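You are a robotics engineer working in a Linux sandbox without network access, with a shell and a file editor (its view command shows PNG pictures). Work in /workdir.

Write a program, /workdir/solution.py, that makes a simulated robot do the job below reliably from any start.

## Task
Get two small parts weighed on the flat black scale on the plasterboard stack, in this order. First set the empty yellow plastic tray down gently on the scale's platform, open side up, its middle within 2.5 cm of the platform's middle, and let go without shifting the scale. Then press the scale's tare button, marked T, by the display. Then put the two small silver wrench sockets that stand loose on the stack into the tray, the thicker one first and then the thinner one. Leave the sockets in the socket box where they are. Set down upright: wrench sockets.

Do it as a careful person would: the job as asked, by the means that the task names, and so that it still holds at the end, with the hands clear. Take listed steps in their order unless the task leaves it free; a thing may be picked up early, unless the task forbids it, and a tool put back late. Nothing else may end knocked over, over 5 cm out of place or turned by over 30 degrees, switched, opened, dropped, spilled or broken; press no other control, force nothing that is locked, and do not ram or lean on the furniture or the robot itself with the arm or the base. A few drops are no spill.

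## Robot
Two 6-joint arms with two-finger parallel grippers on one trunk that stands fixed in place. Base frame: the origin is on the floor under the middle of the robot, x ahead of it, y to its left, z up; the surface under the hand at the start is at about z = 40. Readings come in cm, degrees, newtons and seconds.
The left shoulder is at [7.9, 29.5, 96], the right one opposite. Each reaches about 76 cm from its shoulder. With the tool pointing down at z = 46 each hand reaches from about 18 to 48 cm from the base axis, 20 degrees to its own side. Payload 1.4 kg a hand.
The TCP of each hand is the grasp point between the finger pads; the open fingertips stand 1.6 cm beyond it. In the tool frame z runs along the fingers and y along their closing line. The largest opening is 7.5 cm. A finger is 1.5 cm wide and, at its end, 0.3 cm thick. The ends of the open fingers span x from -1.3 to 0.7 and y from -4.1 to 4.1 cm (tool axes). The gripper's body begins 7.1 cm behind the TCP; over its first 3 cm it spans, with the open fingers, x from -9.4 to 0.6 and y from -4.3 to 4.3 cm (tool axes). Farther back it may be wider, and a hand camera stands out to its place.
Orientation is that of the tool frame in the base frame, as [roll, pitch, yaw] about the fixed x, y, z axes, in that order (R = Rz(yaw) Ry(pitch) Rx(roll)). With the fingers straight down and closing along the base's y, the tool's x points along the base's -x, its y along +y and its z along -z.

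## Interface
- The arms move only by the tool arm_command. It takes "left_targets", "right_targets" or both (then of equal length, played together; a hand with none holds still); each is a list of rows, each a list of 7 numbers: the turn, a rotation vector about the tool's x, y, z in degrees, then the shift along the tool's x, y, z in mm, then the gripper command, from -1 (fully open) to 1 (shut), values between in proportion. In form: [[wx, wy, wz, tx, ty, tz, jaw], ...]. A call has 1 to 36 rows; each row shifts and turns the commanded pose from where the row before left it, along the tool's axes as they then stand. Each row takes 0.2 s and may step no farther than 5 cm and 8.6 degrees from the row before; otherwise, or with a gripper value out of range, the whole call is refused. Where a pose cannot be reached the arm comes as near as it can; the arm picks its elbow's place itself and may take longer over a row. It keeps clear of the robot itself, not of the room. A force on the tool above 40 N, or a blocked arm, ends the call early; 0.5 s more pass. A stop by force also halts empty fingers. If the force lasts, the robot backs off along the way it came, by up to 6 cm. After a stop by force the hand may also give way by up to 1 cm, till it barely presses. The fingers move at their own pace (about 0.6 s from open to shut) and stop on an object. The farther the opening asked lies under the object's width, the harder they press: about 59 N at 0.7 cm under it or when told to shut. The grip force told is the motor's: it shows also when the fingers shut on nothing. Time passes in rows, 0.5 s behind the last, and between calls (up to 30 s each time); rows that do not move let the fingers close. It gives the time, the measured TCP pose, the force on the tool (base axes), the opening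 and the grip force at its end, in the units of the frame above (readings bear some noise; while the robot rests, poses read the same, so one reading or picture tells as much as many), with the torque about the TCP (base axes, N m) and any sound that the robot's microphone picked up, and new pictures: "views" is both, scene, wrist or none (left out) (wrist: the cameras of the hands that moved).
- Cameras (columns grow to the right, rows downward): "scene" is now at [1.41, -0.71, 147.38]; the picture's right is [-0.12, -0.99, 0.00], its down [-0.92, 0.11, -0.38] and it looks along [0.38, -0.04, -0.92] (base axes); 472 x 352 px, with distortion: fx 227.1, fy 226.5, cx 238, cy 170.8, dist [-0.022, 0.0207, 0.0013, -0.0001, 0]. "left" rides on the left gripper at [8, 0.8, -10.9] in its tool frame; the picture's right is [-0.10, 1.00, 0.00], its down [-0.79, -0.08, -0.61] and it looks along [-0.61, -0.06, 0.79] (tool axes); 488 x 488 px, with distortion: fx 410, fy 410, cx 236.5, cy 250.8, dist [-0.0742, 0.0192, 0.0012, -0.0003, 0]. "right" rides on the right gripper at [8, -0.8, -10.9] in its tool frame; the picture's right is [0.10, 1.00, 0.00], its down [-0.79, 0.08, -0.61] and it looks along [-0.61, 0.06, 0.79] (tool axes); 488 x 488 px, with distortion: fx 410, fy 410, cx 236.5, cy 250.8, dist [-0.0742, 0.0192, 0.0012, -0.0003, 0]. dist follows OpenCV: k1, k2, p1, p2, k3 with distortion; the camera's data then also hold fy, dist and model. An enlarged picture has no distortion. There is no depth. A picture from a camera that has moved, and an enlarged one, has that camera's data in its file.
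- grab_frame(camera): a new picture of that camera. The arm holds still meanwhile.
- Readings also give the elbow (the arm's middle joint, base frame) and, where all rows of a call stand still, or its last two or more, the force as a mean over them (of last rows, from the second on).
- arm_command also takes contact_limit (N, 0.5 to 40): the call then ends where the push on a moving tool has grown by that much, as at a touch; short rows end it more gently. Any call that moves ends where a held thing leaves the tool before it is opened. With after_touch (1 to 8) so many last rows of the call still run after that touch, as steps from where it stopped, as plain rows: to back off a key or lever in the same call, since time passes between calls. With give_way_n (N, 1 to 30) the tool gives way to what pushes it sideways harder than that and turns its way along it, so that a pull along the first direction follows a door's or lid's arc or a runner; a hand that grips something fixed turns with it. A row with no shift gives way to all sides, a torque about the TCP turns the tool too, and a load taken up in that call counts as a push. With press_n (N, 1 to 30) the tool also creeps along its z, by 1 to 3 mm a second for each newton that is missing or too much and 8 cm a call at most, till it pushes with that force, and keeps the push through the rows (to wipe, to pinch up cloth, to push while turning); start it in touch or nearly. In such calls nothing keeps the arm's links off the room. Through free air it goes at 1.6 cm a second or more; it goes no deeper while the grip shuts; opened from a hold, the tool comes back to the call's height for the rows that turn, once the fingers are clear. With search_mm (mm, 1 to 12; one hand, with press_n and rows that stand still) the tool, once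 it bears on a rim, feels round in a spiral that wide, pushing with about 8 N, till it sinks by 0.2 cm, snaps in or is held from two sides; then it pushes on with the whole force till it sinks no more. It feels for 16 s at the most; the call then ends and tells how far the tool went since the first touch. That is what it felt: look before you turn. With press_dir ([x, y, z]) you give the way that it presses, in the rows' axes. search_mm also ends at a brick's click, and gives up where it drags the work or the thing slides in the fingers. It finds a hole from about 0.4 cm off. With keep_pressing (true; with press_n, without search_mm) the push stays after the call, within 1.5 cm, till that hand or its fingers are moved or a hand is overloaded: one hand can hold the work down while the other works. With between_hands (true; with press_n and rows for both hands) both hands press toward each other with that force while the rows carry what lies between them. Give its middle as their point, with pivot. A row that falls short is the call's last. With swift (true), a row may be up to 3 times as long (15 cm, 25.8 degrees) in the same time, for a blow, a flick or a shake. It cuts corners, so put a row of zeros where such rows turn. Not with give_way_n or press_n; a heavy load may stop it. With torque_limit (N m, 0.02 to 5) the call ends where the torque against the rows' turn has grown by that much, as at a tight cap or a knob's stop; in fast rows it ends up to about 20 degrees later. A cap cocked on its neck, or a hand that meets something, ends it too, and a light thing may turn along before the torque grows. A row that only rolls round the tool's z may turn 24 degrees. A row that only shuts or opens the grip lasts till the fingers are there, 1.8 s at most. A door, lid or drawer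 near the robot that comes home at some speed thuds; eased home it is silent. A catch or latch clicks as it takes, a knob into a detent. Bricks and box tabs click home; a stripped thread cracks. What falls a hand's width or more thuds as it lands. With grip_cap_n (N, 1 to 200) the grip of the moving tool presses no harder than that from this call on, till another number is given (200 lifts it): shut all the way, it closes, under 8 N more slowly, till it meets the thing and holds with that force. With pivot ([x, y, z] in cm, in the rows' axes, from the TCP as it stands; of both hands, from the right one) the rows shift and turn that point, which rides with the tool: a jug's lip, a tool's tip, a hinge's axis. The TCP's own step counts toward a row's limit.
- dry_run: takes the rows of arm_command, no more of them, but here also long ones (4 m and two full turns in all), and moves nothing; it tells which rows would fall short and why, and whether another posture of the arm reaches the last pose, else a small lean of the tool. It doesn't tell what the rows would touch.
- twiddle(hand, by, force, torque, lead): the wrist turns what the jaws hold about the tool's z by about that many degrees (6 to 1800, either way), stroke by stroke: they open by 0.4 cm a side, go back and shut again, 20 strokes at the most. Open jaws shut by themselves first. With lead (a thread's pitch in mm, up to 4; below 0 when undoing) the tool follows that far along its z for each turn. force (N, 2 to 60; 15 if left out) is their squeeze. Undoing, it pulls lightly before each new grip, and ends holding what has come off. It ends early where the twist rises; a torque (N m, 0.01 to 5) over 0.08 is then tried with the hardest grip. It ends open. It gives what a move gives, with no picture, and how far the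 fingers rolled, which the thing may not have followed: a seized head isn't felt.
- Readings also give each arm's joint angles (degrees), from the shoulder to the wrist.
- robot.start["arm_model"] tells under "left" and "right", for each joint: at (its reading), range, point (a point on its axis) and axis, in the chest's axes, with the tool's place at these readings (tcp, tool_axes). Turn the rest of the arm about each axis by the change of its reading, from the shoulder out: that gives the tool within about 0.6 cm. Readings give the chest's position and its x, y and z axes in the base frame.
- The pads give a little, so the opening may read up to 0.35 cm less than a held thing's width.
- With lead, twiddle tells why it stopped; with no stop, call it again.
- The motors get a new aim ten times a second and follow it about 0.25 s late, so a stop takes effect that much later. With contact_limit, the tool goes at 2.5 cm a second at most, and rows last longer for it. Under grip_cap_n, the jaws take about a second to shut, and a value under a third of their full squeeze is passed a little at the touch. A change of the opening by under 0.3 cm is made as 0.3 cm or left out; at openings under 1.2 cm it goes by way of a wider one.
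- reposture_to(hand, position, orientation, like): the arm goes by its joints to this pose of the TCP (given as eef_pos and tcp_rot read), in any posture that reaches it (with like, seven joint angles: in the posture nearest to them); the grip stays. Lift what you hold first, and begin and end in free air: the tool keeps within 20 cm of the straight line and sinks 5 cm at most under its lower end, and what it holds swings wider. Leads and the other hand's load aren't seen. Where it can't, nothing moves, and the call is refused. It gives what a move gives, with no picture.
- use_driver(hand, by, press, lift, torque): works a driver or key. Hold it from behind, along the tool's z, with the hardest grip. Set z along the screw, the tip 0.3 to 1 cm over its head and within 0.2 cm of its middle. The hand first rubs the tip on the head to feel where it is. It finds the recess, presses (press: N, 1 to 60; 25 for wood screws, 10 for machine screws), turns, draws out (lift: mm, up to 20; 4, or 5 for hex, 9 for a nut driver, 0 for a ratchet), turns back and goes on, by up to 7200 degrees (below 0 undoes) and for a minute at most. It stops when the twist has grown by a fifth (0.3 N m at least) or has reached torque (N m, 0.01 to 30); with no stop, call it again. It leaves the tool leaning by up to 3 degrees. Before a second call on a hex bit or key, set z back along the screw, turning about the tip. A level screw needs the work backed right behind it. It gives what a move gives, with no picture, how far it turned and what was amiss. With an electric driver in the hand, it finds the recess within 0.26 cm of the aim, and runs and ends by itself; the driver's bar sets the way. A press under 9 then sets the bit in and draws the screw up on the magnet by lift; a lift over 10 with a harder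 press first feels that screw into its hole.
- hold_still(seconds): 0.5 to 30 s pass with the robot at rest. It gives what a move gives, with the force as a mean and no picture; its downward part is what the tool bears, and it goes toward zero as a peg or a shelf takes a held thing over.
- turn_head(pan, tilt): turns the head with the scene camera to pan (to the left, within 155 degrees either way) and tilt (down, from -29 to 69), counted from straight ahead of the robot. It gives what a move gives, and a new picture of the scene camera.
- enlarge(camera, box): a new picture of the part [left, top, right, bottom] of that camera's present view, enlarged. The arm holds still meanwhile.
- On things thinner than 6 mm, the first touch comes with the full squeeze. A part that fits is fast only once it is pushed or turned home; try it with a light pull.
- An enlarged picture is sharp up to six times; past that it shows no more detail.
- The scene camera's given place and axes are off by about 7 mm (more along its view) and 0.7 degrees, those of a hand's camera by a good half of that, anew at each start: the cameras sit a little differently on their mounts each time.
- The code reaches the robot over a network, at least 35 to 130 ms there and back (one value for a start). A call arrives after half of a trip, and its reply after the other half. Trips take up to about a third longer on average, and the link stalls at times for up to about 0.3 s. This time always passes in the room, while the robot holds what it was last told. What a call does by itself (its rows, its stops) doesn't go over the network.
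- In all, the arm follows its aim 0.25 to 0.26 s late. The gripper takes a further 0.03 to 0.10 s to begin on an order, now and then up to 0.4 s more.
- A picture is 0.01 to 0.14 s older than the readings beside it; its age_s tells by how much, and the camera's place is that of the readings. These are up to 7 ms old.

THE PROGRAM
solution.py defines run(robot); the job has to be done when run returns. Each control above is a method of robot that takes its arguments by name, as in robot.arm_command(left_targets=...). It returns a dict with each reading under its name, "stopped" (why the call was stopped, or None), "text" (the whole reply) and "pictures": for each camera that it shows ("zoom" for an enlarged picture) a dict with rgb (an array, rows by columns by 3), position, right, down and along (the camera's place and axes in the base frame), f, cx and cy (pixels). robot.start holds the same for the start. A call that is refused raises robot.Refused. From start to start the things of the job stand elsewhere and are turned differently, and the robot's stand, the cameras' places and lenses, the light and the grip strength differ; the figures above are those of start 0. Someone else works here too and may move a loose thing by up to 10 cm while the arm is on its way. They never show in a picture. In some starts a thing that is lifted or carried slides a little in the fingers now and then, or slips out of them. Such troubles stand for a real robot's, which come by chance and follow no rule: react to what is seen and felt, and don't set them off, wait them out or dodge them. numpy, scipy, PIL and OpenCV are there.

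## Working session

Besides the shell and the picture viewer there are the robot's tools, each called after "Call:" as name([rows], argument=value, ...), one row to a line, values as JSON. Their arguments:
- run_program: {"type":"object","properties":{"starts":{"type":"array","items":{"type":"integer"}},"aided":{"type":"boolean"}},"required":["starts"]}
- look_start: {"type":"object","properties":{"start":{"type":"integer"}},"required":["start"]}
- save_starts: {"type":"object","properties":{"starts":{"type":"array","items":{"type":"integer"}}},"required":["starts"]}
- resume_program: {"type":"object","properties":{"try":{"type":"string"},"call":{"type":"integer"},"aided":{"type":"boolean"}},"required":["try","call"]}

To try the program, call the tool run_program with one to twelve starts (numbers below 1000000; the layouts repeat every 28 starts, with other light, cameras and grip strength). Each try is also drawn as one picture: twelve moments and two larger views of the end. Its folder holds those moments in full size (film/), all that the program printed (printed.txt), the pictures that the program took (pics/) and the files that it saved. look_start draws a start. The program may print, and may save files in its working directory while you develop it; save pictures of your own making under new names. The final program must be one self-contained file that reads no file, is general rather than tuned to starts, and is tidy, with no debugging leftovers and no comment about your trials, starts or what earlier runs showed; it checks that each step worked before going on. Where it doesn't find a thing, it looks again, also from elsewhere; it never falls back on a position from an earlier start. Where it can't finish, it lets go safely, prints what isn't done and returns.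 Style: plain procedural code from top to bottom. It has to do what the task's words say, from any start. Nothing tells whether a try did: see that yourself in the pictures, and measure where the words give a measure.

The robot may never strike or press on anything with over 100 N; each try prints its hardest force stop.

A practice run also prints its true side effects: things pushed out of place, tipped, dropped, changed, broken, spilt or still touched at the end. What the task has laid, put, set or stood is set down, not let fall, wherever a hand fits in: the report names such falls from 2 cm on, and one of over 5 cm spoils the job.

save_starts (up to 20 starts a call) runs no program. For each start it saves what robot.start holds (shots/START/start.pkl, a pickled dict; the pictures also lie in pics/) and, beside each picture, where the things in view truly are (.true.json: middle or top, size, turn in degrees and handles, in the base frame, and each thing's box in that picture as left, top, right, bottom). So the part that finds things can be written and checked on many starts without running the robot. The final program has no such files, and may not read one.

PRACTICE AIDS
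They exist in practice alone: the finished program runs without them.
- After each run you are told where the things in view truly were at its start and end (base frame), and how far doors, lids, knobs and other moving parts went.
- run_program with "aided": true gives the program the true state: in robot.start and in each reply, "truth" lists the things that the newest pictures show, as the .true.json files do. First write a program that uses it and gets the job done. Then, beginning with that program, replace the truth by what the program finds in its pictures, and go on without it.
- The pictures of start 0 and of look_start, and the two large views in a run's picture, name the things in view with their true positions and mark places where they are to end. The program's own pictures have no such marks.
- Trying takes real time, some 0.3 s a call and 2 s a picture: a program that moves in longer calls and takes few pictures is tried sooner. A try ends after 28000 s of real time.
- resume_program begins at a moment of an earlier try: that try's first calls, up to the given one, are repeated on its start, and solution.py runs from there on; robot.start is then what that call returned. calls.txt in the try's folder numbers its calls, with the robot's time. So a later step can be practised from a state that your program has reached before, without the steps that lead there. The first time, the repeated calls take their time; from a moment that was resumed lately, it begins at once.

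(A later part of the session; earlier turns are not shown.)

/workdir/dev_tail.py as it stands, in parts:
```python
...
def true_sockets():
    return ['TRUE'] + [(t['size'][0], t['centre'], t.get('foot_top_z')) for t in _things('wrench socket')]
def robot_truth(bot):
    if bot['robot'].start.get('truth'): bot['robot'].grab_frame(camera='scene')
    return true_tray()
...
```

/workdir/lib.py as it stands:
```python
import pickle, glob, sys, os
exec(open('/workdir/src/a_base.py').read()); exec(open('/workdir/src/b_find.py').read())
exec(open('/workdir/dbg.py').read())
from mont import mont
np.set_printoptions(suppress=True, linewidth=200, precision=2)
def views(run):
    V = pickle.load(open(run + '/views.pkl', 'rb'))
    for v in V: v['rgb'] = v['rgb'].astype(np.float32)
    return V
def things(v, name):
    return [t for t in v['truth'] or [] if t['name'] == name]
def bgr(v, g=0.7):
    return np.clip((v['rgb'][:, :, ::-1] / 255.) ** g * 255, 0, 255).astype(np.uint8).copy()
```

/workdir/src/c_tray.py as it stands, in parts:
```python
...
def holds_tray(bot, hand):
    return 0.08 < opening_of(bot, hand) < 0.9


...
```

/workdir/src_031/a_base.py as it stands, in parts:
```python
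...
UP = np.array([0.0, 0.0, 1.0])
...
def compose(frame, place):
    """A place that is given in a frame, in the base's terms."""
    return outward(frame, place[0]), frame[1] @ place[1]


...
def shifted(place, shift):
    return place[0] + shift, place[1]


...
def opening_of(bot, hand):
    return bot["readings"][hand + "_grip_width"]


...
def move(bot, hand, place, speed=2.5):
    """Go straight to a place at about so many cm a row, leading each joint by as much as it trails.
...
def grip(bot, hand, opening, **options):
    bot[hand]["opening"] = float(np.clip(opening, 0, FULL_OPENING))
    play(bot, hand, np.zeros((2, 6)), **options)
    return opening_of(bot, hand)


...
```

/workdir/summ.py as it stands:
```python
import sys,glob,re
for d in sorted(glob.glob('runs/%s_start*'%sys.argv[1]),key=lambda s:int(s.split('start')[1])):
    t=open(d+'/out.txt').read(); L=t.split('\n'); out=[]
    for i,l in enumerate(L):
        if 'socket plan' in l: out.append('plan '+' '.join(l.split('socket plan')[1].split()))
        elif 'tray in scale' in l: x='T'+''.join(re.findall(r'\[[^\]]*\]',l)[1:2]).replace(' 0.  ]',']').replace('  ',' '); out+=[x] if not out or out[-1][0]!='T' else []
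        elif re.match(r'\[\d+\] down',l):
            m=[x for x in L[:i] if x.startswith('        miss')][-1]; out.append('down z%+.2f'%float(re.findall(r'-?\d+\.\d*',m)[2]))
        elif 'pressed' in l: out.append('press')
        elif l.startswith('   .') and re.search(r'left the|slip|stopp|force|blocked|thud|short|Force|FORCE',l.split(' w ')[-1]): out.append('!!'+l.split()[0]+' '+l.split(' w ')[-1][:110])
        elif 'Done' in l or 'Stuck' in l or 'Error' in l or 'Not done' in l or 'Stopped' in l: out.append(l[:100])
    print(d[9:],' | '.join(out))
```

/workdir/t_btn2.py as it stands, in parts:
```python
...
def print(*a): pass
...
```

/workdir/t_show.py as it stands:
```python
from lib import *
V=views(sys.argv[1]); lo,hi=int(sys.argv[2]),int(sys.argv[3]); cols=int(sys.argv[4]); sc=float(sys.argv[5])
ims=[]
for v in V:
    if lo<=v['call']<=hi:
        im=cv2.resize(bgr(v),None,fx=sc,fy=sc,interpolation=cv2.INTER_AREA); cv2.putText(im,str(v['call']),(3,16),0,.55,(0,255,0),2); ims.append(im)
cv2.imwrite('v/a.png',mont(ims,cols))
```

Call:
run_program(starts=[2,48,51,52,166,66], aided=true)

```text
start 2: the program ran to its end; ended at 54 s after 51 calls; force stops 0; side effects: none; picture: runs/033_start2/film.png
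truly, at the start (base frame, cm): tees tray middle [48.7, -23.5, 42.2], turned -178.0 degrees; mixing scale pan top [44.1, 3.2, 41.8], turned -178.0 degrees; mixing scale tare button middle [38.3, 13.4, 41.9], slid to -0.0 (shut 0.0, open 0.2); wrench socket middle [42.0, 19.0, 41.3], turned 180.0 degrees; tees tray top [48.7, -23.5, 40.3], turned -178.0 degrees; mixing scale middle [44.0, 5.0, 40.9], turned -178.0 degrees; grey wire offcut middle [47.9, 37.7, 40.7]; twin and earth drum middle [39.2, 49.0, 45.5], turned -150.0 degrees
truly, at the end (base frame, cm): tees tray middle [44.0, 2.0, 44.0], turned -178.0 degrees; mixing scale pan top [44.1, 3.2, 41.8], turned -178.0 degrees; mixing scale tare button middle [38.3, 13.4, 41.9], slid to -0.0 (shut 0.0, open 0.2); wrench socket middle [42.0, 19.0, 41.3], turned 180.0 degrees; tees tray top [44.0, 2.0, 42.1], turned -178.0 degrees; wrench socket middle [28.8, 29.6, 41.3], turned 46.0 degrees; twin and earth drum middle [39.2, 49.0, 45.5], turned -150.0 degrees; battery pack middle [48.4, -57.9, 43.8], turned -176.0 degrees; grey wire offcut middle [47.9, 37.7, 40.7]
truly, parts that move: mixing scale tare button slides from 0 (shut) to 2 (open) mm: -0 at the start, -0 to -0 on the way, -0 at the end; bare grinder spindle turns from 0 (shut) to 360 (open) degrees: -0 at the start, -0 to -0 on the way, -0 at the end; black tool case lid turns from 0 (shut) to 105 (open) degrees: -0 at the start, -0 to -0 on the way, -0 at the end; black tool case handle turns from 0 (shut) to 90 (open) degrees: -0 at the start, -0 to -0 on the way, -0 at the end

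start 48: the program ran to its end; ended at 64 s after 55 calls; force stops 0; side effects: none; picture: runs/033_start48/film.png
truly, at the start (base frame, cm): tees tray middle [58.2, -19.2, 42.2], turned -178.0 degrees; mixing scale pan top [49.0, 8.2, 41.8], turned -178.0 degrees; mixing scale tare button middle [43.3, 18.4, 41.9], slid to -0.0 (shut 0.0, open 0.2); wrench socket middle [47.0, 24.0, 41.3], turned -180.0 degrees; tees tray top [58.2, -19.2, 40.3], turned -178.0 degrees; wrench socket middle [37.0, 28.4, 41.3], turned 56.0 degrees; mixing scale middle [49.0, 10.0, 40.9], turned -178.0 degrees; battery pack middle [53.4, -52.9, 43.8], turned -176.0 degrees; grey wire offcut middle [52.9, 42.7, 40.7]; twin and earth drum middle [44.2, 54.0, 45.5], turned -150.0 degrees; angle grinder middle [69.3, -51.3, 46.0], turned -176.0 degrees; angle grinder switch middle [71.8, -51.6, 46.8], slid to 0.0 (shut 0.0, open 1.2)
truly, at the end (base frame, cm): tees tray middle [49.3, 7.4, 44.0], turned -178.0 degrees; mixing scale pan top [49.0, 8.2, 41.8], turned -178.0 degrees; mixing scale tare button middle [43.3, 18.4, 41.9], slid to -0.0 (shut 0.0, open 0.2); wrench socket middle [47.0, 24.0, 41.3], turned -180.0 degrees; tees tray top [49.3, 7.4, 42.1], turned -178.0 degrees; wrench socket middle [37.0, 28.4, 41.3], turned 56.0 degrees; twin and earth drum middle [44.2, 54.0, 45.5], turned -150.0 degrees; battery pack middle [53.4, -52.9, 43.8], turned -176.0 degrees; grey wire offcut middle [52.9, 42.7, 40.7]
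truly, parts that move: mixing scale tare button slides from 0 (shut) to 2 (open) mm: -0 at the start, -0 to -0 on the way, -0 at the end; angle grinder switch slides from 0 (shut) to 12 (open) mm: 0 at the start, 0 to 0 on the way, 0 at the end; bare grinder spindle turns from 0 (shut) to 360 (open) degrees: -0 at the start, -0 to -0 on the way, -0 at the end; black tool case lid turns from 0 (shut) to 105 (open) degrees: -0 at the start, -0 to -0 on the way, -0 at the end

start 51: the program ran to its end; ended at 53 s after 49 calls; force stops 0; side effects: none; picture: runs/033_start51/film.png
truly, at the start (base frame, cm): tees tray middle [48.0, -30.9, 42.2], turned -178.0 degrees; mixing scale pan top [44.0, 3.2, 41.8], turned -178.0 degrees; mixing scale tare button middle [38.3, 13.4, 41.9], slid to -0.0 (shut 0.0, open 0.2); wrench socket middle [42.0, 19.0, 41.3], turned -180.0 degrees; tees tray top [48.0, -30.9, 40.3], turned -178.0 degrees; mixing scale middle [44.0, 5.0, 40.9], turned -178.0 degrees; grey wire offcut middle [47.9, 37.7, 40.7]; twin and earth drum middle [39.2, 49.0, 45.5], turned -150.0 degrees
truly, at the end (base frame, cm): tees tray middle [43.9, 1.8, 44.0], turned -179.0 degrees; mixing scale pan top [44.0, 3.2, 41.8], turned -178.0 degrees; mixing scale tare button middle [38.3, 13.4, 41.9], slid to -0.0 (shut 0.0, open 0.2); wrench socket middle [42.0, 19.0, 41.3], turned -180.0 degrees; tees tray top [43.9, 1.8, 42.1], turned -179.0 degrees; wrench socket middle [27.8, 18.7, 41.3], turned -69.0 degrees; twin and earth drum middle [39.2, 49.0, 45.5], turned -150.0 degrees; grey wire offcut middle [47.9, 37.7, 40.7]; battery pack middle [48.4, -57.9, 43.8], turned -176.0 degrees
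truly, parts that move: mixing scale tare button slides from 0 (shut) to 2 (open) mm: -0 at the start, -0 to -0 on the way, -0 at the end; bare grinder spindle turns from 0 (shut) to 360 (open) degrees: -0 at the start, -0 to -0 on the way, -0 at the end; angle grinder switch slides from 0 (shut) to 12 (open) mm: 0 at the start, 0 to 0 on the way, 0 at the end; black tool case lid turns from 0 (shut) to 105 (open) degrees: -0 at the start, -0 to -0 on the way, -0 at the end; black tool case handle turns from 0 (shut) to 90 (open) degrees: -0 at the start, -0 to -0 on the way, -0 at the end

start 52: the program ran to its end; ended at 62 s after 49 calls; force stops 0; side effects: none; picture: runs/033_start52/film.png
truly, at the start (base frame, cm): tees tray middle [48.7, -23.6, 42.2], turned -178.0 degrees; mixing scale pan top [54.1, 3.2, 41.8], turned -178.0 degrees; mixing scale tare button middle [48.3, 13.4, 41.9], slid to -0.0 (shut 0.0, open 0.2); wrench socket middle [53.0, 21.5, 41.3], turned 99.0 degrees; tees tray top [48.7, -23.6, 40.3], turned -178.0 degrees; wrench socket middle [40.1, 28.7, 41.3], turned 47.0 degrees; mixing scale middle [54.0, 5.0, 40.9], turned -178.0 degrees; grey wire offcut middle [57.9, 37.7, 40.7]; twin and earth drum middle [49.2, 49.0, 45.5], turned -150.0 degrees
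truly, at the end (base frame, cm): tees tray middle [54.2, 1.9, 44.0], turned -179.0 degrees; mixing scale pan top [54.1, 3.2, 41.8], turned -178.0 degrees; mixing scale tare button middle [48.3, 13.4, 41.9], slid to -0.0 (shut 0.0, open 0.2); wrench socket middle [53.0, 21.5, 41.3], turned 99.0 degrees; tees tray top [54.2, 1.9, 42.1], turned -179.0 degrees; wrench socket middle [40.1, 28.7, 41.3], turned 47.0 degrees; twin and earth drum middle [49.2, 49.0, 45.5], turned -150.0 degrees; battery pack middle [58.4, -57.9, 43.8], turned -176.0 degrees; grey wire offcut middle [57.9, 37.7, 40.7]
truly, parts that move: mixing scale tare button slides from 0 (shut) to 2 (open) mm: -0 at the start, -0 to -0 on the way, -0 at the end; angle grinder switch slides from 0 (shut) to 12 (open) mm: 0 at the start, 0 to 0 on the way, 0 at the end; bare grinder spindle turns from 0 (shut) to 360 (open) degrees: -0 at the start, -0 to -0 on the way, -0 at the end

start 166: the program ran to its end; ended at 55 s after 49 calls; force stops 0; side effects: none; picture: runs/033_start166/film.png
truly, at the start (base frame, cm): tees tray middle [47.3, -30.5, 42.2], turned -178.0 degrees; mixing scale pan top [49.0, 3.2, 41.8], turned -178.0 degrees; mixing scale tare button middle [43.3, 13.4, 41.9], slid to -0.0 (shut 0.0, open 0.2); wrench socket middle [54.2, 21.4, 41.3], turned -159.0 degrees; tees tray top [47.3, -30.5, 40.3], turned -178.0 degrees; wrench socket middle [36.1, 27.0, 41.3], turned 46.0 degrees; mixing scale middle [49.0, 5.0, 40.9], turned -178.0 degrees; grey wire offcut middle [52.9, 37.7, 40.7]; twin and earth drum middle [44.2, 49.0, 45.5], turned -150.0 degrees
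truly, at the end (base frame, cm): tees tray middle [48.8, 1.9, 44.0], turned -178.0 degrees; mixing scale pan top [49.0, 3.2, 41.8], turned -178.0 degrees; mixing scale tare button middle [43.3, 13.4, 41.9], slid to -0.0 (shut 0.0, open 0.2); wrench socket middle [54.2, 21.4, 41.3], turned -159.0 degrees; tees tray top [48.8, 1.9, 42.1], turned -178.0 degrees; wrench socket middle [36.1, 27.0, 41.3], turned 46.0 degrees; twin and earth drum middle [44.2, 49.0, 45.5], turned -150.0 degrees; battery pack middle [53.4, -57.9, 43.8], turned -176.0 degrees; grey wire offcut middle [52.9, 37.7, 40.7]
truly, parts that move: mixing scale tare button slides from 0 (shut) to 2 (open) mm: -0 at the start, -0 to -0 on the way, -0 at the end; bare grinder spindle turns from 0 (shut) to 360 (open) degrees: -0 at the start, -0 to -0 on the way, -0 at the end; angle grinder switch slides from 0 (shut) to 12 (open) mm: 0 at the start, 0 to 0 on the way, 0 at the end; black tool case lid turns from 0 (shut) to 105 (open) degrees: -0 at the start, -0 to -0 on the way, -0 at the end

start 66: the program ran to its end; ended at 60 s after 49 calls; force stops 0; side effects: none; picture: runs/033_start66/film.png
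truly, at the start (base frame, cm): tees tray middle [58.7, -26.8, 42.2], turned -178.0 degrees; mixing scale pan top [54.0, 3.2, 41.8], turned -178.0 degrees; mixing scale tare button middle [48.3, 13.4, 41.9], slid to -0.0 (shut 0.0, open 0.2); wrench socket middle [52.0, 19.0, 41.3], turned -180.0 degrees; tees tray top [58.7, -26.8, 40.3], turned -178.0 degrees; wrench socket middle [37.8, 20.0, 41.3], turned 58.0 degrees; mixing scale middle [54.0, 5.0, 40.9], turned -178.0 degrees; battery pack middle [58.4, -57.9, 43.8], turned -176.0 degrees
truly, at the end (base frame, cm): tees tray middle [53.3, 1.6, 44.0], turned -178.0 degrees; mixing scale pan top [54.0, 3.2, 41.8], turned -178.0 degrees; mixing scale tare button middle [48.3, 13.4, 41.9], slid to -0.0 (shut 0.0, open 0.2); wrench socket middle [52.0, 19.0, 41.3], turned -180.0 degrees; tees tray top [53.3, 1.6, 42.1], turned -178.0 degrees; wrench socket middle [37.8, 20.0, 41.3], turned 58.0 degrees; twin and earth drum middle [49.2, 49.0, 45.5], turned -150.0 degrees; grey wire offcut middle [57.9, 37.7, 40.7]; battery pack middle [58.4, -57.9, 43.8], turned -176.0 degrees
truly, parts that move: mixing scale tare button slides from 0 (shut) to 2 (open) mm: -0 at the start, -0 to -0 on the way, -0 at the end; bare grinder spindle turns from 0 (shut) to 360 (open) degrees: -0 at the start, -0 to -0 on the way, -0 at the end; angle grinder switch slides from 0 (shut) to 12 (open) mm: 0 at the start, 0 to 0 on the way, 0 at the end; black tool case lid turns from 0 (shut) to 105 (open) degrees: -0 at the start, -0 to -0 on the way, -0 at the end
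```

```bash
cd /workdir && cat > t_slide3.py <<'EOF'
import glob,re,sys,numpy as np
np.set_printoptions(suppress=True,precision=1,linewidth=200,floatmode='fixed')
N=lambda s:np.array([float(x) for x in re.findall(r'-?\d+\.\d*',s)])
for d in sorted(glob.glob('runs/%s_start*'%sys.argv[1])):
    L=open(d+'/out.txt').read().split('\n'); R=[]
    for i,l in enumerate(L):
        if '] unslid' in l: u=N(l); s=N(L[i+2]); sup=N(L[i+1]).max()
        elif re.match(r'\[\d+\] tray \[',l):
            n=N(l); R.append(np.r_[s[0]-u[0],s[2]-u[2],s[3:5]-u[3:5],sup,n[2]+41.8,(n[9]-2.25 if len(n)>9 else np.nan),(n[12]-n[11]-4.5 if len(n)>9 else np.nan)])
        elif '] down' in l: break
    R=np.array(R); print(d[5:]); print('  slid x',R[:,0],'z',R[:,1],'rx',R[:,2],'ry',R[:,3],'sup',R[:,4]); print('  est z',R[:,5],'true z',R[:,6],'diff',R[:,5]-R[:,6],'ext',R[:,7])
EOF
python t_slide3.py 033; python summ.py 033 | cut -c1-100; python t_show.py runs/033_start52 24 42 6 0.55
```

```text
033_start166
  slid x [-0.2 -0.1 -0.2 -0.1 -0.2 -0.2] z [0.1 0.1 0.1 0.1 0.1 0.2] rx [0.3 0.2 0.1 0.0 0.0 0.1] ry [-0.1 -0.1 -0.1 -0.1 -0.1 -0.1] sup [0.7 0.7 0.7 0.7 0.7 0.7]
  est z [45.1 45.6 45.3 44.2 43.2 42.5] true z [44.9 45.5 45.4 44.1 43.1 42.5] diff [ 0.2  0.1 -0.1  0.0  0.1  0.1] ext [0.4 0.4 0.6 0.5 0.2 0.4]
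033_start2
  slid x [ 0.0  0.0 -0.0 -0.0 -0.1 -0.0] z [ 0.1  0.1 -0.3 -0.3 -0.3 -0.3] rx [0.5 0.6 0.7 0.1 0.0 0.0] ry [0.0 0.0 0.0 0.0 0.0 0.0] sup [1.0 1.0 1.0 1.0 0.9 1.0]
  est z [45.1 45.3 44.8 44.7 43.3 42.4] true z [44.9 45.1 44.8 44.4 43.0 42.1] diff [0.3 0.2 0.0 0.3 0.3 0.3] ext [0.5 0.6 0.8 0.4 0.4 0.2]
033_start48
  slid x [-0.1 -0.1 -0.2 -0.4 -0.4 -0.3] z [0.3 0.3 0.3 0.3 0.3 0.3] rx [0.8 0.7 0.5 0.6 0.5 0.5] ry [-0.2 -0.1 -0.2 -0.3 -0.3 -0.2] sup [0.9 0.9 0.9 1.0 0.9 0.9]
  est z [44.8 45.6 45.0 45.2 43.2 42.6] true z [44.5 45.4 45.0 44.6 42.8 42.1] diff [ 0.2  0.2 -0.0  0.5  0.5  0.4] ext [0.7 0.3 0.3 0.6 0.3 0.2]
033_start51
  slid x [0.0 0.0 0.0 0.0 0.0 0.0] z [0.0 0.0 0.1 0.1 0.1 0.1] rx [0.5 0.4 0.2 0.2 0.1 0.1] ry [0.0 0.0 0.0 0.0 0.0 0.0] sup [1.0 1.0 1.0 1.0 1.0 1.0]
  est z [45.1 45.5 45.2 44.5 43.2 42.5] true z [45.0 45.4 45.2 44.5 43.1 42.5] diff [ 0.1  0.1 -0.1  0.1  0.0  0.1] ext [0.4 0.4 0.9 0.4 0.3 0.5]
033_start52
  slid x [-0.2 -0.2 -0.2 -0.5 -0.5 -0.4] z [0.2 0.2 0.2 0.2 0.2 0.2] rx [ 0.0  0.0  0.0 -0.1 -0.1  0.0] ry [-0.2 -0.2 -0.2 -0.4 -0.2 -0.3] sup [0.9 0.9 0.9 0.9 0.9 0.9]
  est z [45.2 45.5 45.6 44.5 43.2 42.2] true z [45.0 45.2 45.1 44.0 42.6 42.0] diff [0.2 0.2 0.4 0.6 0.6 0.1] ext [0.3 0.3 0.5 0.6 0.6 0.5]
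033_start66
  slid x [1.1 1.2 1.1 0.8 0.8 0.9] z [-0.5 -0.5 -0.4 -0.3 -0.4 -0.4] rx [0.9 0.8 0.8 0.5 0.5 0.6] ry [0.4 0.5 0.4 0.4 0.4 0.4] sup [0.9 1.0 1.0 1.0 1.0 1.0]
  est z [44.2 45.5 45.3 44.8 43.6 42.6] true z [44.6 45.9 45.6 45.1 44.0 43.0] diff [-0.4 -0.3 -0.3 -0.4 -0.4 -0.4] ext [1.8 1.0 0.7 0.6 0.6 0.7]
start2 T[ 3.82 -26.79 -1.8 ] | down z+0.52 | T[-0.24 -1.14 ] | [51] Done: the tray stands on the tar
start48 T[ 8.27 -27.55 -1.8 ] | down z+0.46 | T[ 0.01 -0.78 ] | [55] Done: the tray stands on the ta
start51 T[ 2.86 -34.04 -1.8 ] | down z+0.33 | T[-0.27 -1.37 ] | [49] Done: the tray stands on the ta
start52 T[ -6.21 -26.64 -1.8 ] | down z+0.31 | T[-0.07 -1.21 ] | [49] Done: the tray stands on the t
start66 T[ 3.64 -30.16 -1.8 ] | down z-0.05 | T[-1.07 -1.41 ] | [49] Done: the tray stands on the ta
start166 T[ -2.77 -33.37 -1.8 ] | down z+0.22 | T[-0.38 -1.21 ] | [49] Done: the tray stands on the 
```

View /workdir/v/a.png

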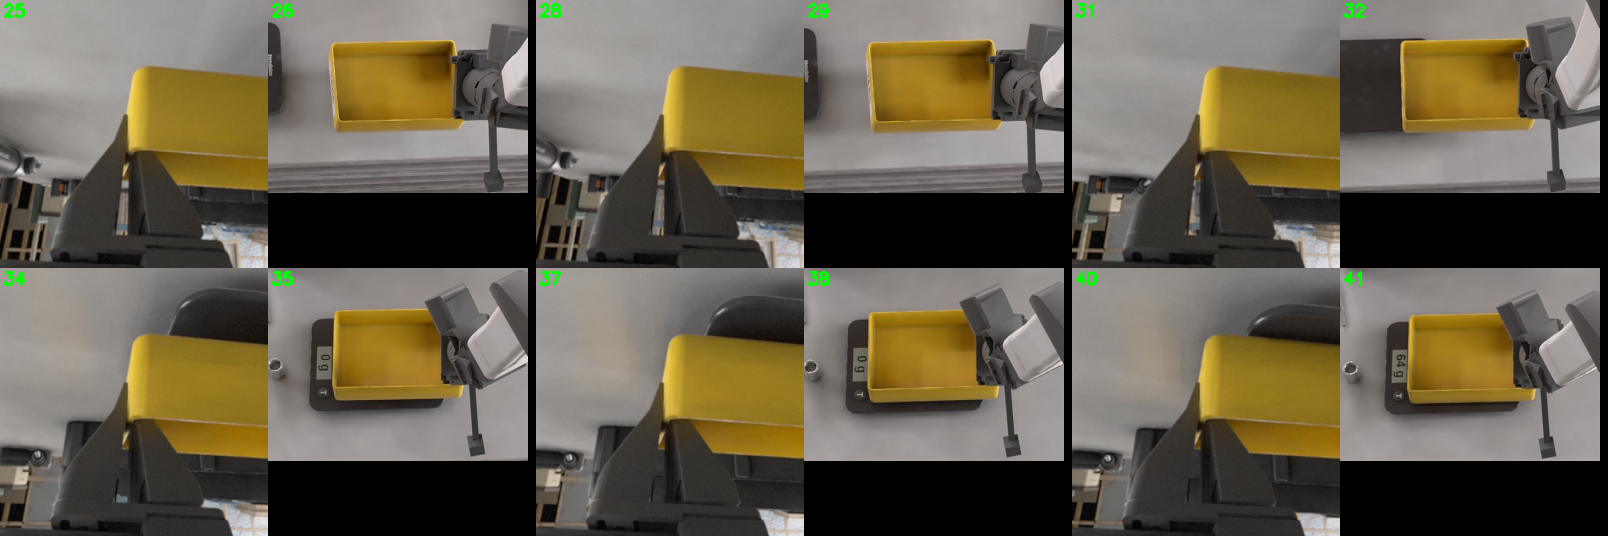

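```bash
cd /workdir && cat > t_slide4.py <<'EOF'
import glob,re,sys,numpy as np
np.set_printoptions(suppress=True,precision=1,linewidth=200,floatmode='fixed')
n=0
for d in sorted(glob.glob('runs/*_start*')):
    try: L=open(d+'/out.txt').read().split('\n')
    except: continue
    R=[]
    for l in L:
        m=re.match(r"\[\d+\] held \[([^\]]*)\] (\S+) (\['TRUE', .*)",l)
        if m:
            e=np.array([float(x) for x in m[1].split()]); T=eval(m[3])[1:]
            t=min(T,key=lambda t:np.linalg.norm(np.array(t[1])-e)); R.append((t[1][2]-1.3-e[2],t[2][1]-t[2][0]-2.6))
        elif '] down' in l and R:
            R=np.array(R); n+=1
            if np.abs(R[:,0]).max()>0.55 or R[:,1].max()>0.35: print(d[5:],'dz',R[:,0],'ext',R[:,1])
            R=[]
print(n)
EOF
python t_slide4.py
cat > src/x_low.py <<'EOF'

_reach = reach_rim
def reach_rim(bot, hand, target, room):
    ok = _reach(bot, hand, target, room)
    return ok
def pinch_tray(bot, hand, pinch):
    target = compose(bot["tray"], pinch)
    if not reach_rim(bot, hand, target, 3.0 - 0.75 * np.abs(pinch[0][:2]).min()):
        return False
    move(bot, hand, shifted(target, 1.8 * UP), 1.0)
    grip(bot, hand, 2.0)
    grip(bot, hand, 0.0, grip_cap_n=200)
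    bot["tray"] = shifted(bot["tray"], 1.8 * UP)
    return holds_tray(bot, hand)
def load_tray(bot): pass
def tare(bot): pass
EOF
./build.sh src/a_base.py src/b_find.py src/c_tray.py src/d_sockets.py src/x_low.py
```

```text
020_start46 dz [-0.0 -0.2  1.5] ext [0.1 0.1 0.1]
023_start15 dz [-0.2  0.4  0.6] ext [0.1 0.3 0.2]
63
```

Call:
run_program(starts=[2,7,19,10], aided=true)

```text
start 2: the program ran to its end; ended at 84 s after 77 calls; force stops 0; side effects: none; picture: runs/034_start2/film.png
truly, at the start (base frame, cm): tees tray middle [48.7, -23.5, 42.2], turned -178.0 degrees; mixing scale pan top [44.1, 3.2, 41.8], turned -178.0 degrees; mixing scale tare button middle [38.3, 13.4, 41.9], slid to -0.0 (shut 0.0, open 0.2); wrench socket middle [42.0, 19.0, 41.3], turned 180.0 degrees; tees tray top [48.7, -23.5, 40.3], turned -178.0 degrees; mixing scale middle [44.0, 5.0, 40.9], turned -178.0 degrees; grey wire offcut middle [47.9, 37.7, 40.7]; twin and earth drum middle [39.2, 49.0, 45.5], turned -150.0 degrees
truly, at the end (base frame, cm): tees tray middle [43.9, 2.0, 44.0], turned -178.0 degrees; mixing scale pan top [44.1, 3.2, 41.8], turned -178.0 degrees; mixing scale tare button middle [38.3, 13.4, 41.9], slid to -0.0 (shut 0.0, open 0.2); wrench socket middle [42.0, 19.0, 41.3], turned 180.0 degrees; tees tray top [43.9, 2.0, 42.1], turned -178.0 degrees; wrench socket middle [28.8, 29.6, 41.3], turned 46.0 degrees; twin and earth drum middle [39.2, 49.0, 45.5], turned -150.0 degrees; battery pack middle [48.4, -57.9, 43.8], turned -176.0 degrees; grey wire offcut middle [47.9, 37.7, 40.7]
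truly, parts that move: mixing scale tare button slides from 0 (shut) to 2 (open) mm: -0 at the start, -0 to -0 on the way, -0 at the end; bare grinder spindle turns from 0 (shut) to 360 (open) degrees: -0 at the start, -0 to -0 on the way, -0 at the end; black tool case lid turns from 0 (shut) to 105 (open) degrees: -0 at the start, -0 to -0 on the way, -0 at the end

start 7: the program ran to its end; ended at 135 s after 98 calls; force stops 0; side effects: none; picture: runs/034_start7/film.png
truly, at the start (base frame, cm): tees tray middle [54.5, -23.9, 42.2], turned -178.0 degrees; mixing scale pan top [49.0, 3.2, 41.8], turned -178.0 degrees; mixing scale tare button middle [43.3, 13.4, 41.9], slid to -0.0 (shut 0.0, open 0.2); wrench socket middle [47.3, 21.0, 41.3], turned -40.0 degrees; tees tray top [54.5, -23.9, 40.3], turned -178.0 degrees; wrench socket middle [34.9, 18.7, 41.3], turned 2.0 degrees; mixing scale middle [49.0, 5.0, 40.9], turned -178.0 degrees; battery pack middle [53.4, -57.9, 43.8], turned -176.0 degrees; grey wire offcut middle [52.9, 37.7, 40.7]; twin and earth drum middle [44.2, 49.0, 45.5], turned -150.0 degrees
truly, at the end (base frame, cm): tees tray middle [49.0, 1.9, 44.0], turned -178.0 degrees; mixing scale pan top [49.0, 3.2, 41.8], turned -178.0 degrees; mixing scale tare button middle [43.3, 13.4, 41.9], slid to -0.0 (shut 0.0, open 0.2); wrench socket middle [47.3, 21.0, 41.3], turned -40.0 degrees; tees tray top [49.0, 1.9, 42.1], turned -178.0 degrees; wrench socket middle [34.9, 18.7, 41.3], turned 2.0 degrees; twin and earth drum middle [44.2, 49.0, 45.5], turned -150.0 degrees; grey wire offcut middle [52.9, 37.7, 40.7]; battery pack middle [53.4, -57.9, 43.8], turned -176.0 degrees
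truly, parts that move: mixing scale tare button slides from 0 (shut) to 2 (open) mm: -0 at the start, -0 to -0 on the way, -0 at the end; bare grinder spindle turns from 0 (shut) to 360 (open) degrees: -0 at the start, -0 to -0 on the way, -0 at the end; angle grinder switch slides from 0 (shut) to 12 (open) mm: 0 at the start, 0 to 0 on the way, 0 at the end; black tool case lid turns from 0 (shut) to 105 (open) degrees: -0 at the start, -0 to -0 on the way, -0 at the end

start 19: the program ran to its end; ended at 73 s after 62 calls; force stops 0; side effects: none; picture: runs/034_start19/film.png
truly, at the start (base frame, cm): tees tray middle [51.0, -28.7, 42.2], turned -178.0 degrees; mixing scale pan top [44.0, 3.2, 41.8], turned -178.0 degrees; mixing scale tare button middle [38.3, 13.4, 41.9], slid to -0.0 (shut 0.0, open 0.2); wrench socket middle [46.4, 19.2, 41.3], turned -107.0 degrees; tees tray top [51.0, -28.7, 40.3], turned -178.0 degrees; wrench socket middle [35.6, 21.1, 41.3], turned 5.0 degrees; mixing scale middle [44.0, 5.0, 40.9], turned -178.0 degrees; battery pack middle [48.4, -57.9, 43.8], turned -176.0 degrees; grey wire offcut middle [47.9, 37.7, 40.7]; angle grinder middle [64.3, -56.3, 46.0], turned -176.0 degrees; twin and earth drum middle [39.2, 49.0, 45.5], turned -150.0 degrees; bare grinder spindle middle [74.4, -51.0, 43.3], turned to -0.0 degrees (shut 0.0, open 360.0)
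truly, at the end (base frame, cm): tees tray middle [43.5, 1.8, 44.0], turned -178.0 degrees; mixing scale pan top [44.0, 3.2, 41.8], turned -178.0 degrees; mixing scale tare button middle [38.3, 13.4, 41.9], slid to -0.0 (shut 0.0, open 0.2); wrench socket middle [46.4, 19.2, 41.3], turned -107.0 degrees; tees tray top [43.5, 1.8, 42.1], turned -178.0 degrees; wrench socket middle [35.6, 21.1, 41.3], turned 5.0 degrees; twin and earth drum middle [39.2, 49.0, 45.5], turned -150.0 degrees; battery pack middle [48.4, -57.9, 43.8], turned -176.0 degrees; grey wire offcut middle [47.9, 37.7, 40.7]; angle grinder middle [64.3, -56.3, 46.0], turned -176.0 degrees
truly, parts that move: mixing scale tare button slides from 0 (shut) to 2 (open) mm: -0 at the start, -0 to -0 on the way, -0 at the end; bare grinder spindle turns from 0 (shut) to 360 (open) degrees: -0 at the start, -0 to -0 on the way, -0 at the end; angle grinder switch slides from 0 (shut) to 12 (open) mm: 0 at the start, 0 to 0 on the way, 0 at the end; black tool case lid turns from 0 (shut) to 105 (open) degrees: -0 at the start, -0 to -0 on the way, -0 at the end

start 10: the program ran to its end; ended at 111 s after 77 calls; force stops 0; side effects: none; picture: runs/034_start10/film.png
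truly, at the start (base frame, cm): tees tray middle [58.7, -26.8, 42.2], turned -178.0 degrees; mixing scale pan top [54.0, 3.2, 41.8], turned -178.0 degrees; mixing scale tare button middle [48.3, 13.4, 41.9], slid to -0.0 (shut 0.0, open 0.2); wrench socket middle [52.0, 19.0, 41.3], turned -180.0 degrees; tees tray top [58.7, -26.8, 40.3], turned -178.0 degrees; wrench socket middle [37.8, 20.0, 41.3], turned 58.0 degrees; mixing scale middle [54.0, 5.0, 40.9], turned -178.0 degrees; grey wire offcut middle [57.9, 37.7, 40.7]; twin and earth drum middle [49.2, 49.0, 45.5], turned -150.0 degrees
truly, at the end (base frame, cm): tees tray middle [53.9, 1.8, 44.0], turned -179.0 degrees; mixing scale pan top [54.0, 3.2, 41.8], turned -178.0 degrees; mixing scale tare button middle [48.3, 13.4, 41.9], slid to -0.0 (shut 0.0, open 0.2); wrench socket middle [52.0, 19.0, 41.3], turned -180.0 degrees; tees tray top [53.9, 1.8, 42.1], turned -179.0 degrees; wrench socket middle [37.8, 20.0, 41.3], turned 58.0 degrees; twin and earth drum middle [49.2, 49.0, 45.5], turned -150.0 degrees; battery pack middle [58.4, -57.9, 43.8], turned -176.0 degrees; grey wire offcut middle [57.9, 37.7, 40.7]
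truly, parts that move: mixing scale tare button slides from 0 (shut) to 2 (open) mm: -0 at the start, -0 to -0 on the way, -0 at the end; angle grinder switch slides from 0 (shut) to 12 (open) mm: 0 at the start, 0 to 0 on the way, 0 at the end; bare grinder spindle turns from 0 (shut) to 360 (open) degrees: -0 at the start, -0 to -0 on the way, -0 at the end; black tool case lid turns from 0 (shut) to 105 (open) degrees: -0 at the start, -0 to -0 on the way, -0 at the end
```

```bash
cd /workdir && python t_slide3.py 034; python summ.py 034 | cut -c1-300; grep -v "miss" runs/034_start7/out.txt | sed -n '/tray in scale/,$p' | grep -v "on tray\|   \.\|support" | cut -c1-200 | head -60; python t_show.py runs/034_start7 24 62 6 0.55
```

```text
034_start10
  slid x [-0.1 -0.1 -0.2 -0.5 -0.7 -0.4] z [-1.7 -1.7 -1.7 -1.6 -1.5 -1.7] rx [ 0.3  0.1 -0.6 -0.6 -0.7 -0.7] ry [ 0.0  0.0 -0.1 -0.2  0.6 -0.1] sup [1.0 1.0 0.9 0.9 0.9 0.9]
  est z [43.3 45.4 45.0 44.3 43.4 42.3] true z [43.1 45.2 45.1 44.4 43.2 42.4] diff [ 0.2  0.2 -0.1 -0.0  0.1 -0.1] ext [0.3 0.5 0.6 0.5 0.2 0.5]
034_start19
  slid x [ 0.0  0.0  0.1  0.1  0.0 -0.0] z [-1.7 -1.7 -1.7 -1.7 -1.7 -1.6] rx [ 0.1  0.1 -0.1  0.0 -0.1 -0.5] ry [ 0.0  0.0  0.0  0.1 -0.1 -0.1] sup [1.0 1.0 1.0 1.0 1.0 1.0]
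  est z [43.3 45.5 44.7 44.8 43.4 42.4] true z [43.0 45.2 45.0 44.9 43.4 42.5] diff [ 0.3  0.2 -0.2 -0.1  0.0 -0.0] ext [0.4 0.4 0.6 0.5 0.3 0.3]
034_start2
  slid x [-0.2 -0.2  0.1  0.2 -0.2 -0.2 -0.2 -0.1] z [-1.6 -1.6 -1.7 -1.8 -1.6 -1.6 -1.6 -1.6] rx [ 0.4  0.4  0.0  0.3 -0.1 -0.2 -0.2 -0.2] ry [0.1 0.1 0.1 0.1 0.1 0.1 0.1 0.1] sup [1.0 1.0 1.0 1.0 0.9 1.0 1.0 1.0]
  est z [43.4 45.5 43.6 45.4 45.2 44.7 43.3 42.5] true z [43.0 45.1 43.4 45.2 45.1 44.5 43.1 42.4] diff [0.4 0.4 0.3 0.1 0.1 0.2 0.2 0.1] ext [0.6 0.8 0.5 0.6 0.7 0.3 0.3 0.2]
034_start7
  slid x [ 0.0  0.0 -0.1 -0.0 -0.1 -0.1] z [-1.6 -1.6 -1.5 -1.5 -1.5 -1.5] rx [0.5 0.5 0.2 0.4 0.2 0.0] ry [ 0.0  0.1 -0.1  0.0  0.0  0.0] sup [1.0 1.0 1.0 1.0 1.0 1.0]
  est z [43.5 45.3 45.1 44.6 43.4 42.4] true z [43.2 45.0 45.1 44.5 43.4 42.2] diff [ 0.2  0.3 -0.0  0.0  0.1  0.1] ext [0.3 0.5 0.4 0.3 0.3 0.1]
start2 T[ 3.84 -26.76 -1.8 ] | !!.33 0.0 44.7 stopped in row 7 (right hand): the held thing left the tool; the commanded pose is now the measured o | T[ 3.13 -22.62 -1.8 ] | down z+0.32 | T[-0.27 -1.15 ] | [77] Done: the tray stands on the tared scale with both sockets in it.
start7 T[ 4.61 -27.26 -1.8 ] | !!.53 0.0 40.2 stopped in row 6 (right hand): the held thing left the tool; the commanded pose is now the measured o | T[ 1.4 -31.28 -1.8 ] | down z+0.24 | T[-0.28 -1.19 ] | [98] Done: the tray stands on the tared scale with both sockets in it.
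start10 T[ 3.72 -30.06 -1.8 ] | down z+0.16 | T[-0.34 -1.38 ] | [77] Done: the tray stands on the tared scale with both sockets in it.
start19 T[ 6.02 -31.99 -1.8 ] | down z+0.19 | T[-0.6 -1.31 ] | [62] Done: the tray stands on the tared scale with both sockets in it.
[17] tray in scale [  4.61 -27.26  -1.8 ] -0.2 ['TRUE', ([54.5, -23.9, 42.2], -178.0, [40.0, 44.5])]
[17] spare 4.0 right 0 4.0 36
[26] tray in scale [ 11.08 -31.14  -1.8 ] -0.6 ['TRUE', ([61.1, -27.6, 42.2], -179.0, [40.0, 44.5])]
[26] draw 10 3.2 right 42
[41] tray in scale [  2.28 -31.31  -1.8 ] -1.1 ['TRUE', ([52.3, -28.0, 42.2], -179.0, [40.0, 44.5])]
[41] spare 4.0 right 0 4.0 26
[61] tray in scale [  1.4  -31.28  -1.8 ] -0.1 ['TRUE', ([51.4, -28.0, 42.2], -178.0, [40.0, 44.5])]
[61] spare 4.0 right 0 2.0 31
[73] unslid [ 51.49 -28.11  45.04] [0.1 1.  2.5]
[74] slid [ 51.49 -28.21  43.48] [0.6 1.  2.2]
[75] tray [  2.5  -29.34   1.68] [0.6 1.  0.1] 0.25 ['TRUE', ([50.4, -27.8, 45.5], -178.0, [43.1, 47.9])]
[76] unslid [ 52.19 -28.46  46.92] [-0.8  0.7  2.2]
[77] slid [ 52.2  -28.58  45.34] [-0.3  0.8  2. ]
[78] tray [  3.03 -29.82   3.54] [-0.3  0.8 -0.3] 0.25 ['TRUE', ([51.0, -28.3, 47.3], -179.0, [44.8, 49.8])]
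[79] unslid [ 50.62 -13.89  46.78] [-1.4  0.3  2.6]
[80] slid [ 50.56 -14.04  45.29] [-1.2  0.2  2.3]
[81] tray [  1.69 -15.61   3.34] [-2.1  0.2 -0.5] 0.25 ['TRUE', ([49.7, -13.9, 47.4], -178.0, [45.0, 49.9])]
[82] unslid [49.31  1.21 46.21] [-0.2 -0.3  2.6]
[83] slid [49.29  1.09 44.68] [ 0.2 -0.3  2.5]
[84] tray [ 0.02 -0.48  2.79] [-0.4 -0.3  0.4] 0.25 ['TRUE', ([48.5, 1.1, 46.8], -178.0, [44.4, 49.2])]
[85] unslid [49.97  1.88 44.94] [-0.1  0.1  2.3]
[86] slid [49.89  1.76 43.45] [0.1 0.1 2.1]
[87] tray [0.65 0.2  1.62] [-0.1  0.1 -0.2] 0.25 ['TRUE', ([49.2, 1.8, 45.6], -179.0, [43.2, 48.0])]
[88] unslid [49.71  2.   43.87] [-0.2  0.5  2.6]
[89] slid [49.6   1.86 42.39] [-0.2  0.5  2.4]
[90] tray [0.37 0.32 0.57] [-0.3  0.5  0. ] 0.25 ['TRUE', ([49.0, 1.9, 44.5], -178.0, [42.2, 46.8])]
[92] down ['TRUE', ([48.9, 1.9, 44.2], -178.0, [41.8, 46.7])]
[98] tray in scale [-0.28 -1.19  0.  ] 0.5 ['TRUE', ([49.0, 1.9, 44.0], -178.0, [41.8, 46.3])]
[98] Done: the tray stands on the tared scale with both sockets in it.
```

View /workdir/v/a.png

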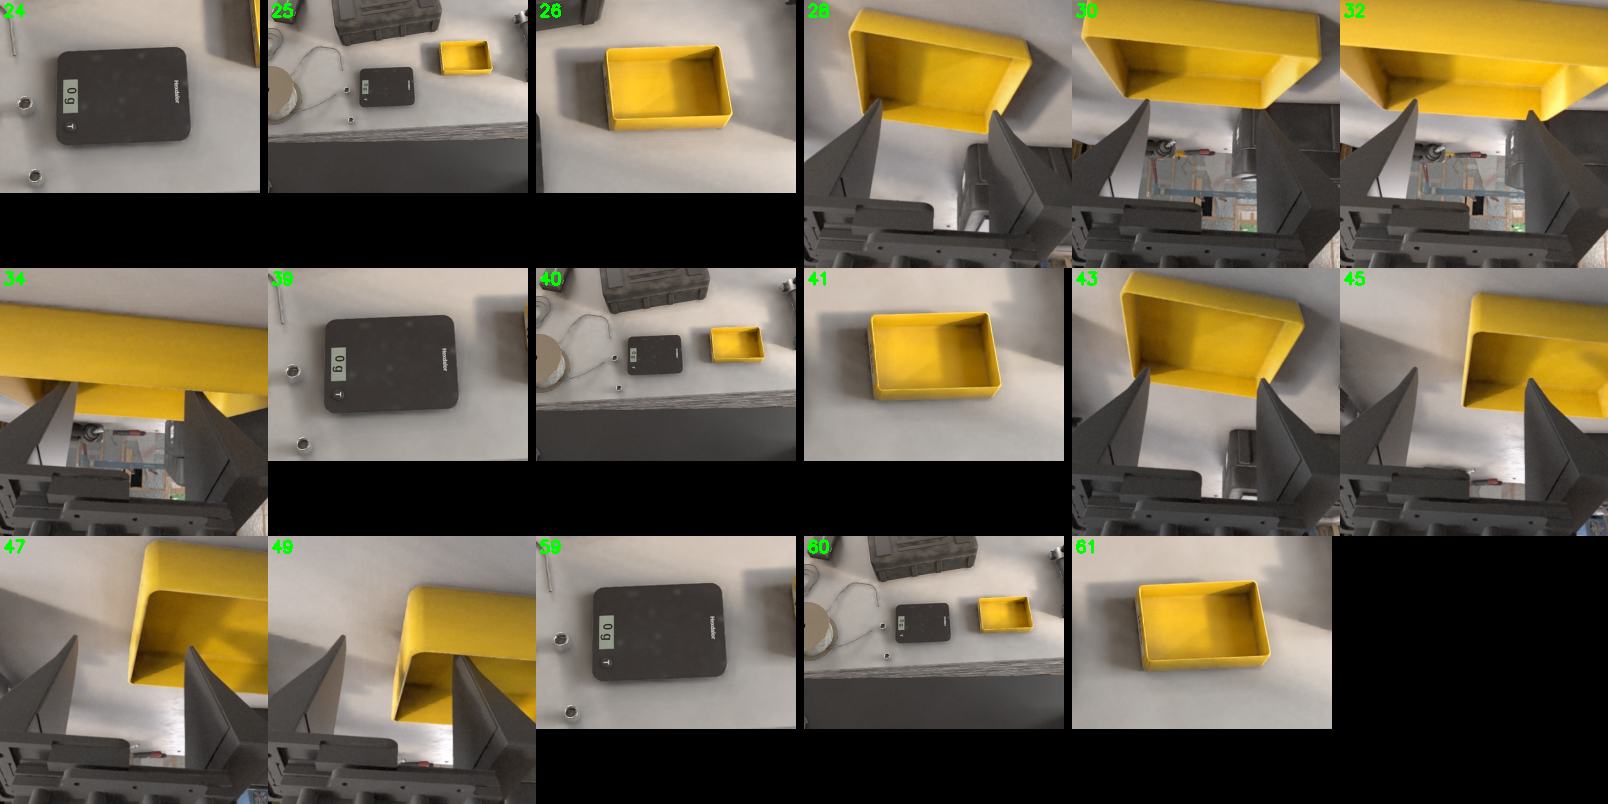

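```bash
cd /workdir && cp -r src src_034 && cat > src/x_sdrop.py <<'EOF'

_holds, _count = holds_socket, [0]
def holds_socket(bot, hand, width):
    _count[0] += 1
    which = 2 + int(abs(bot["robot"].start["left_eef_pos"][0]) * 100) % 2
    if _count[0] == which:
        grip(bot, hand, opening_of(bot, hand) + 0.4); bot["robot"].hold_still(seconds=1.5); grip(bot, hand, 0.0)
        print('DROPPED', which, robot_truth(bot) and true_sockets())
    return _holds(bot, hand, width)
EOF
./build.sh src/a_base.py src/b_find.py src/c_tray.py src/d_sockets.py src/x_sdrop.py
```

```text
(no output)
```

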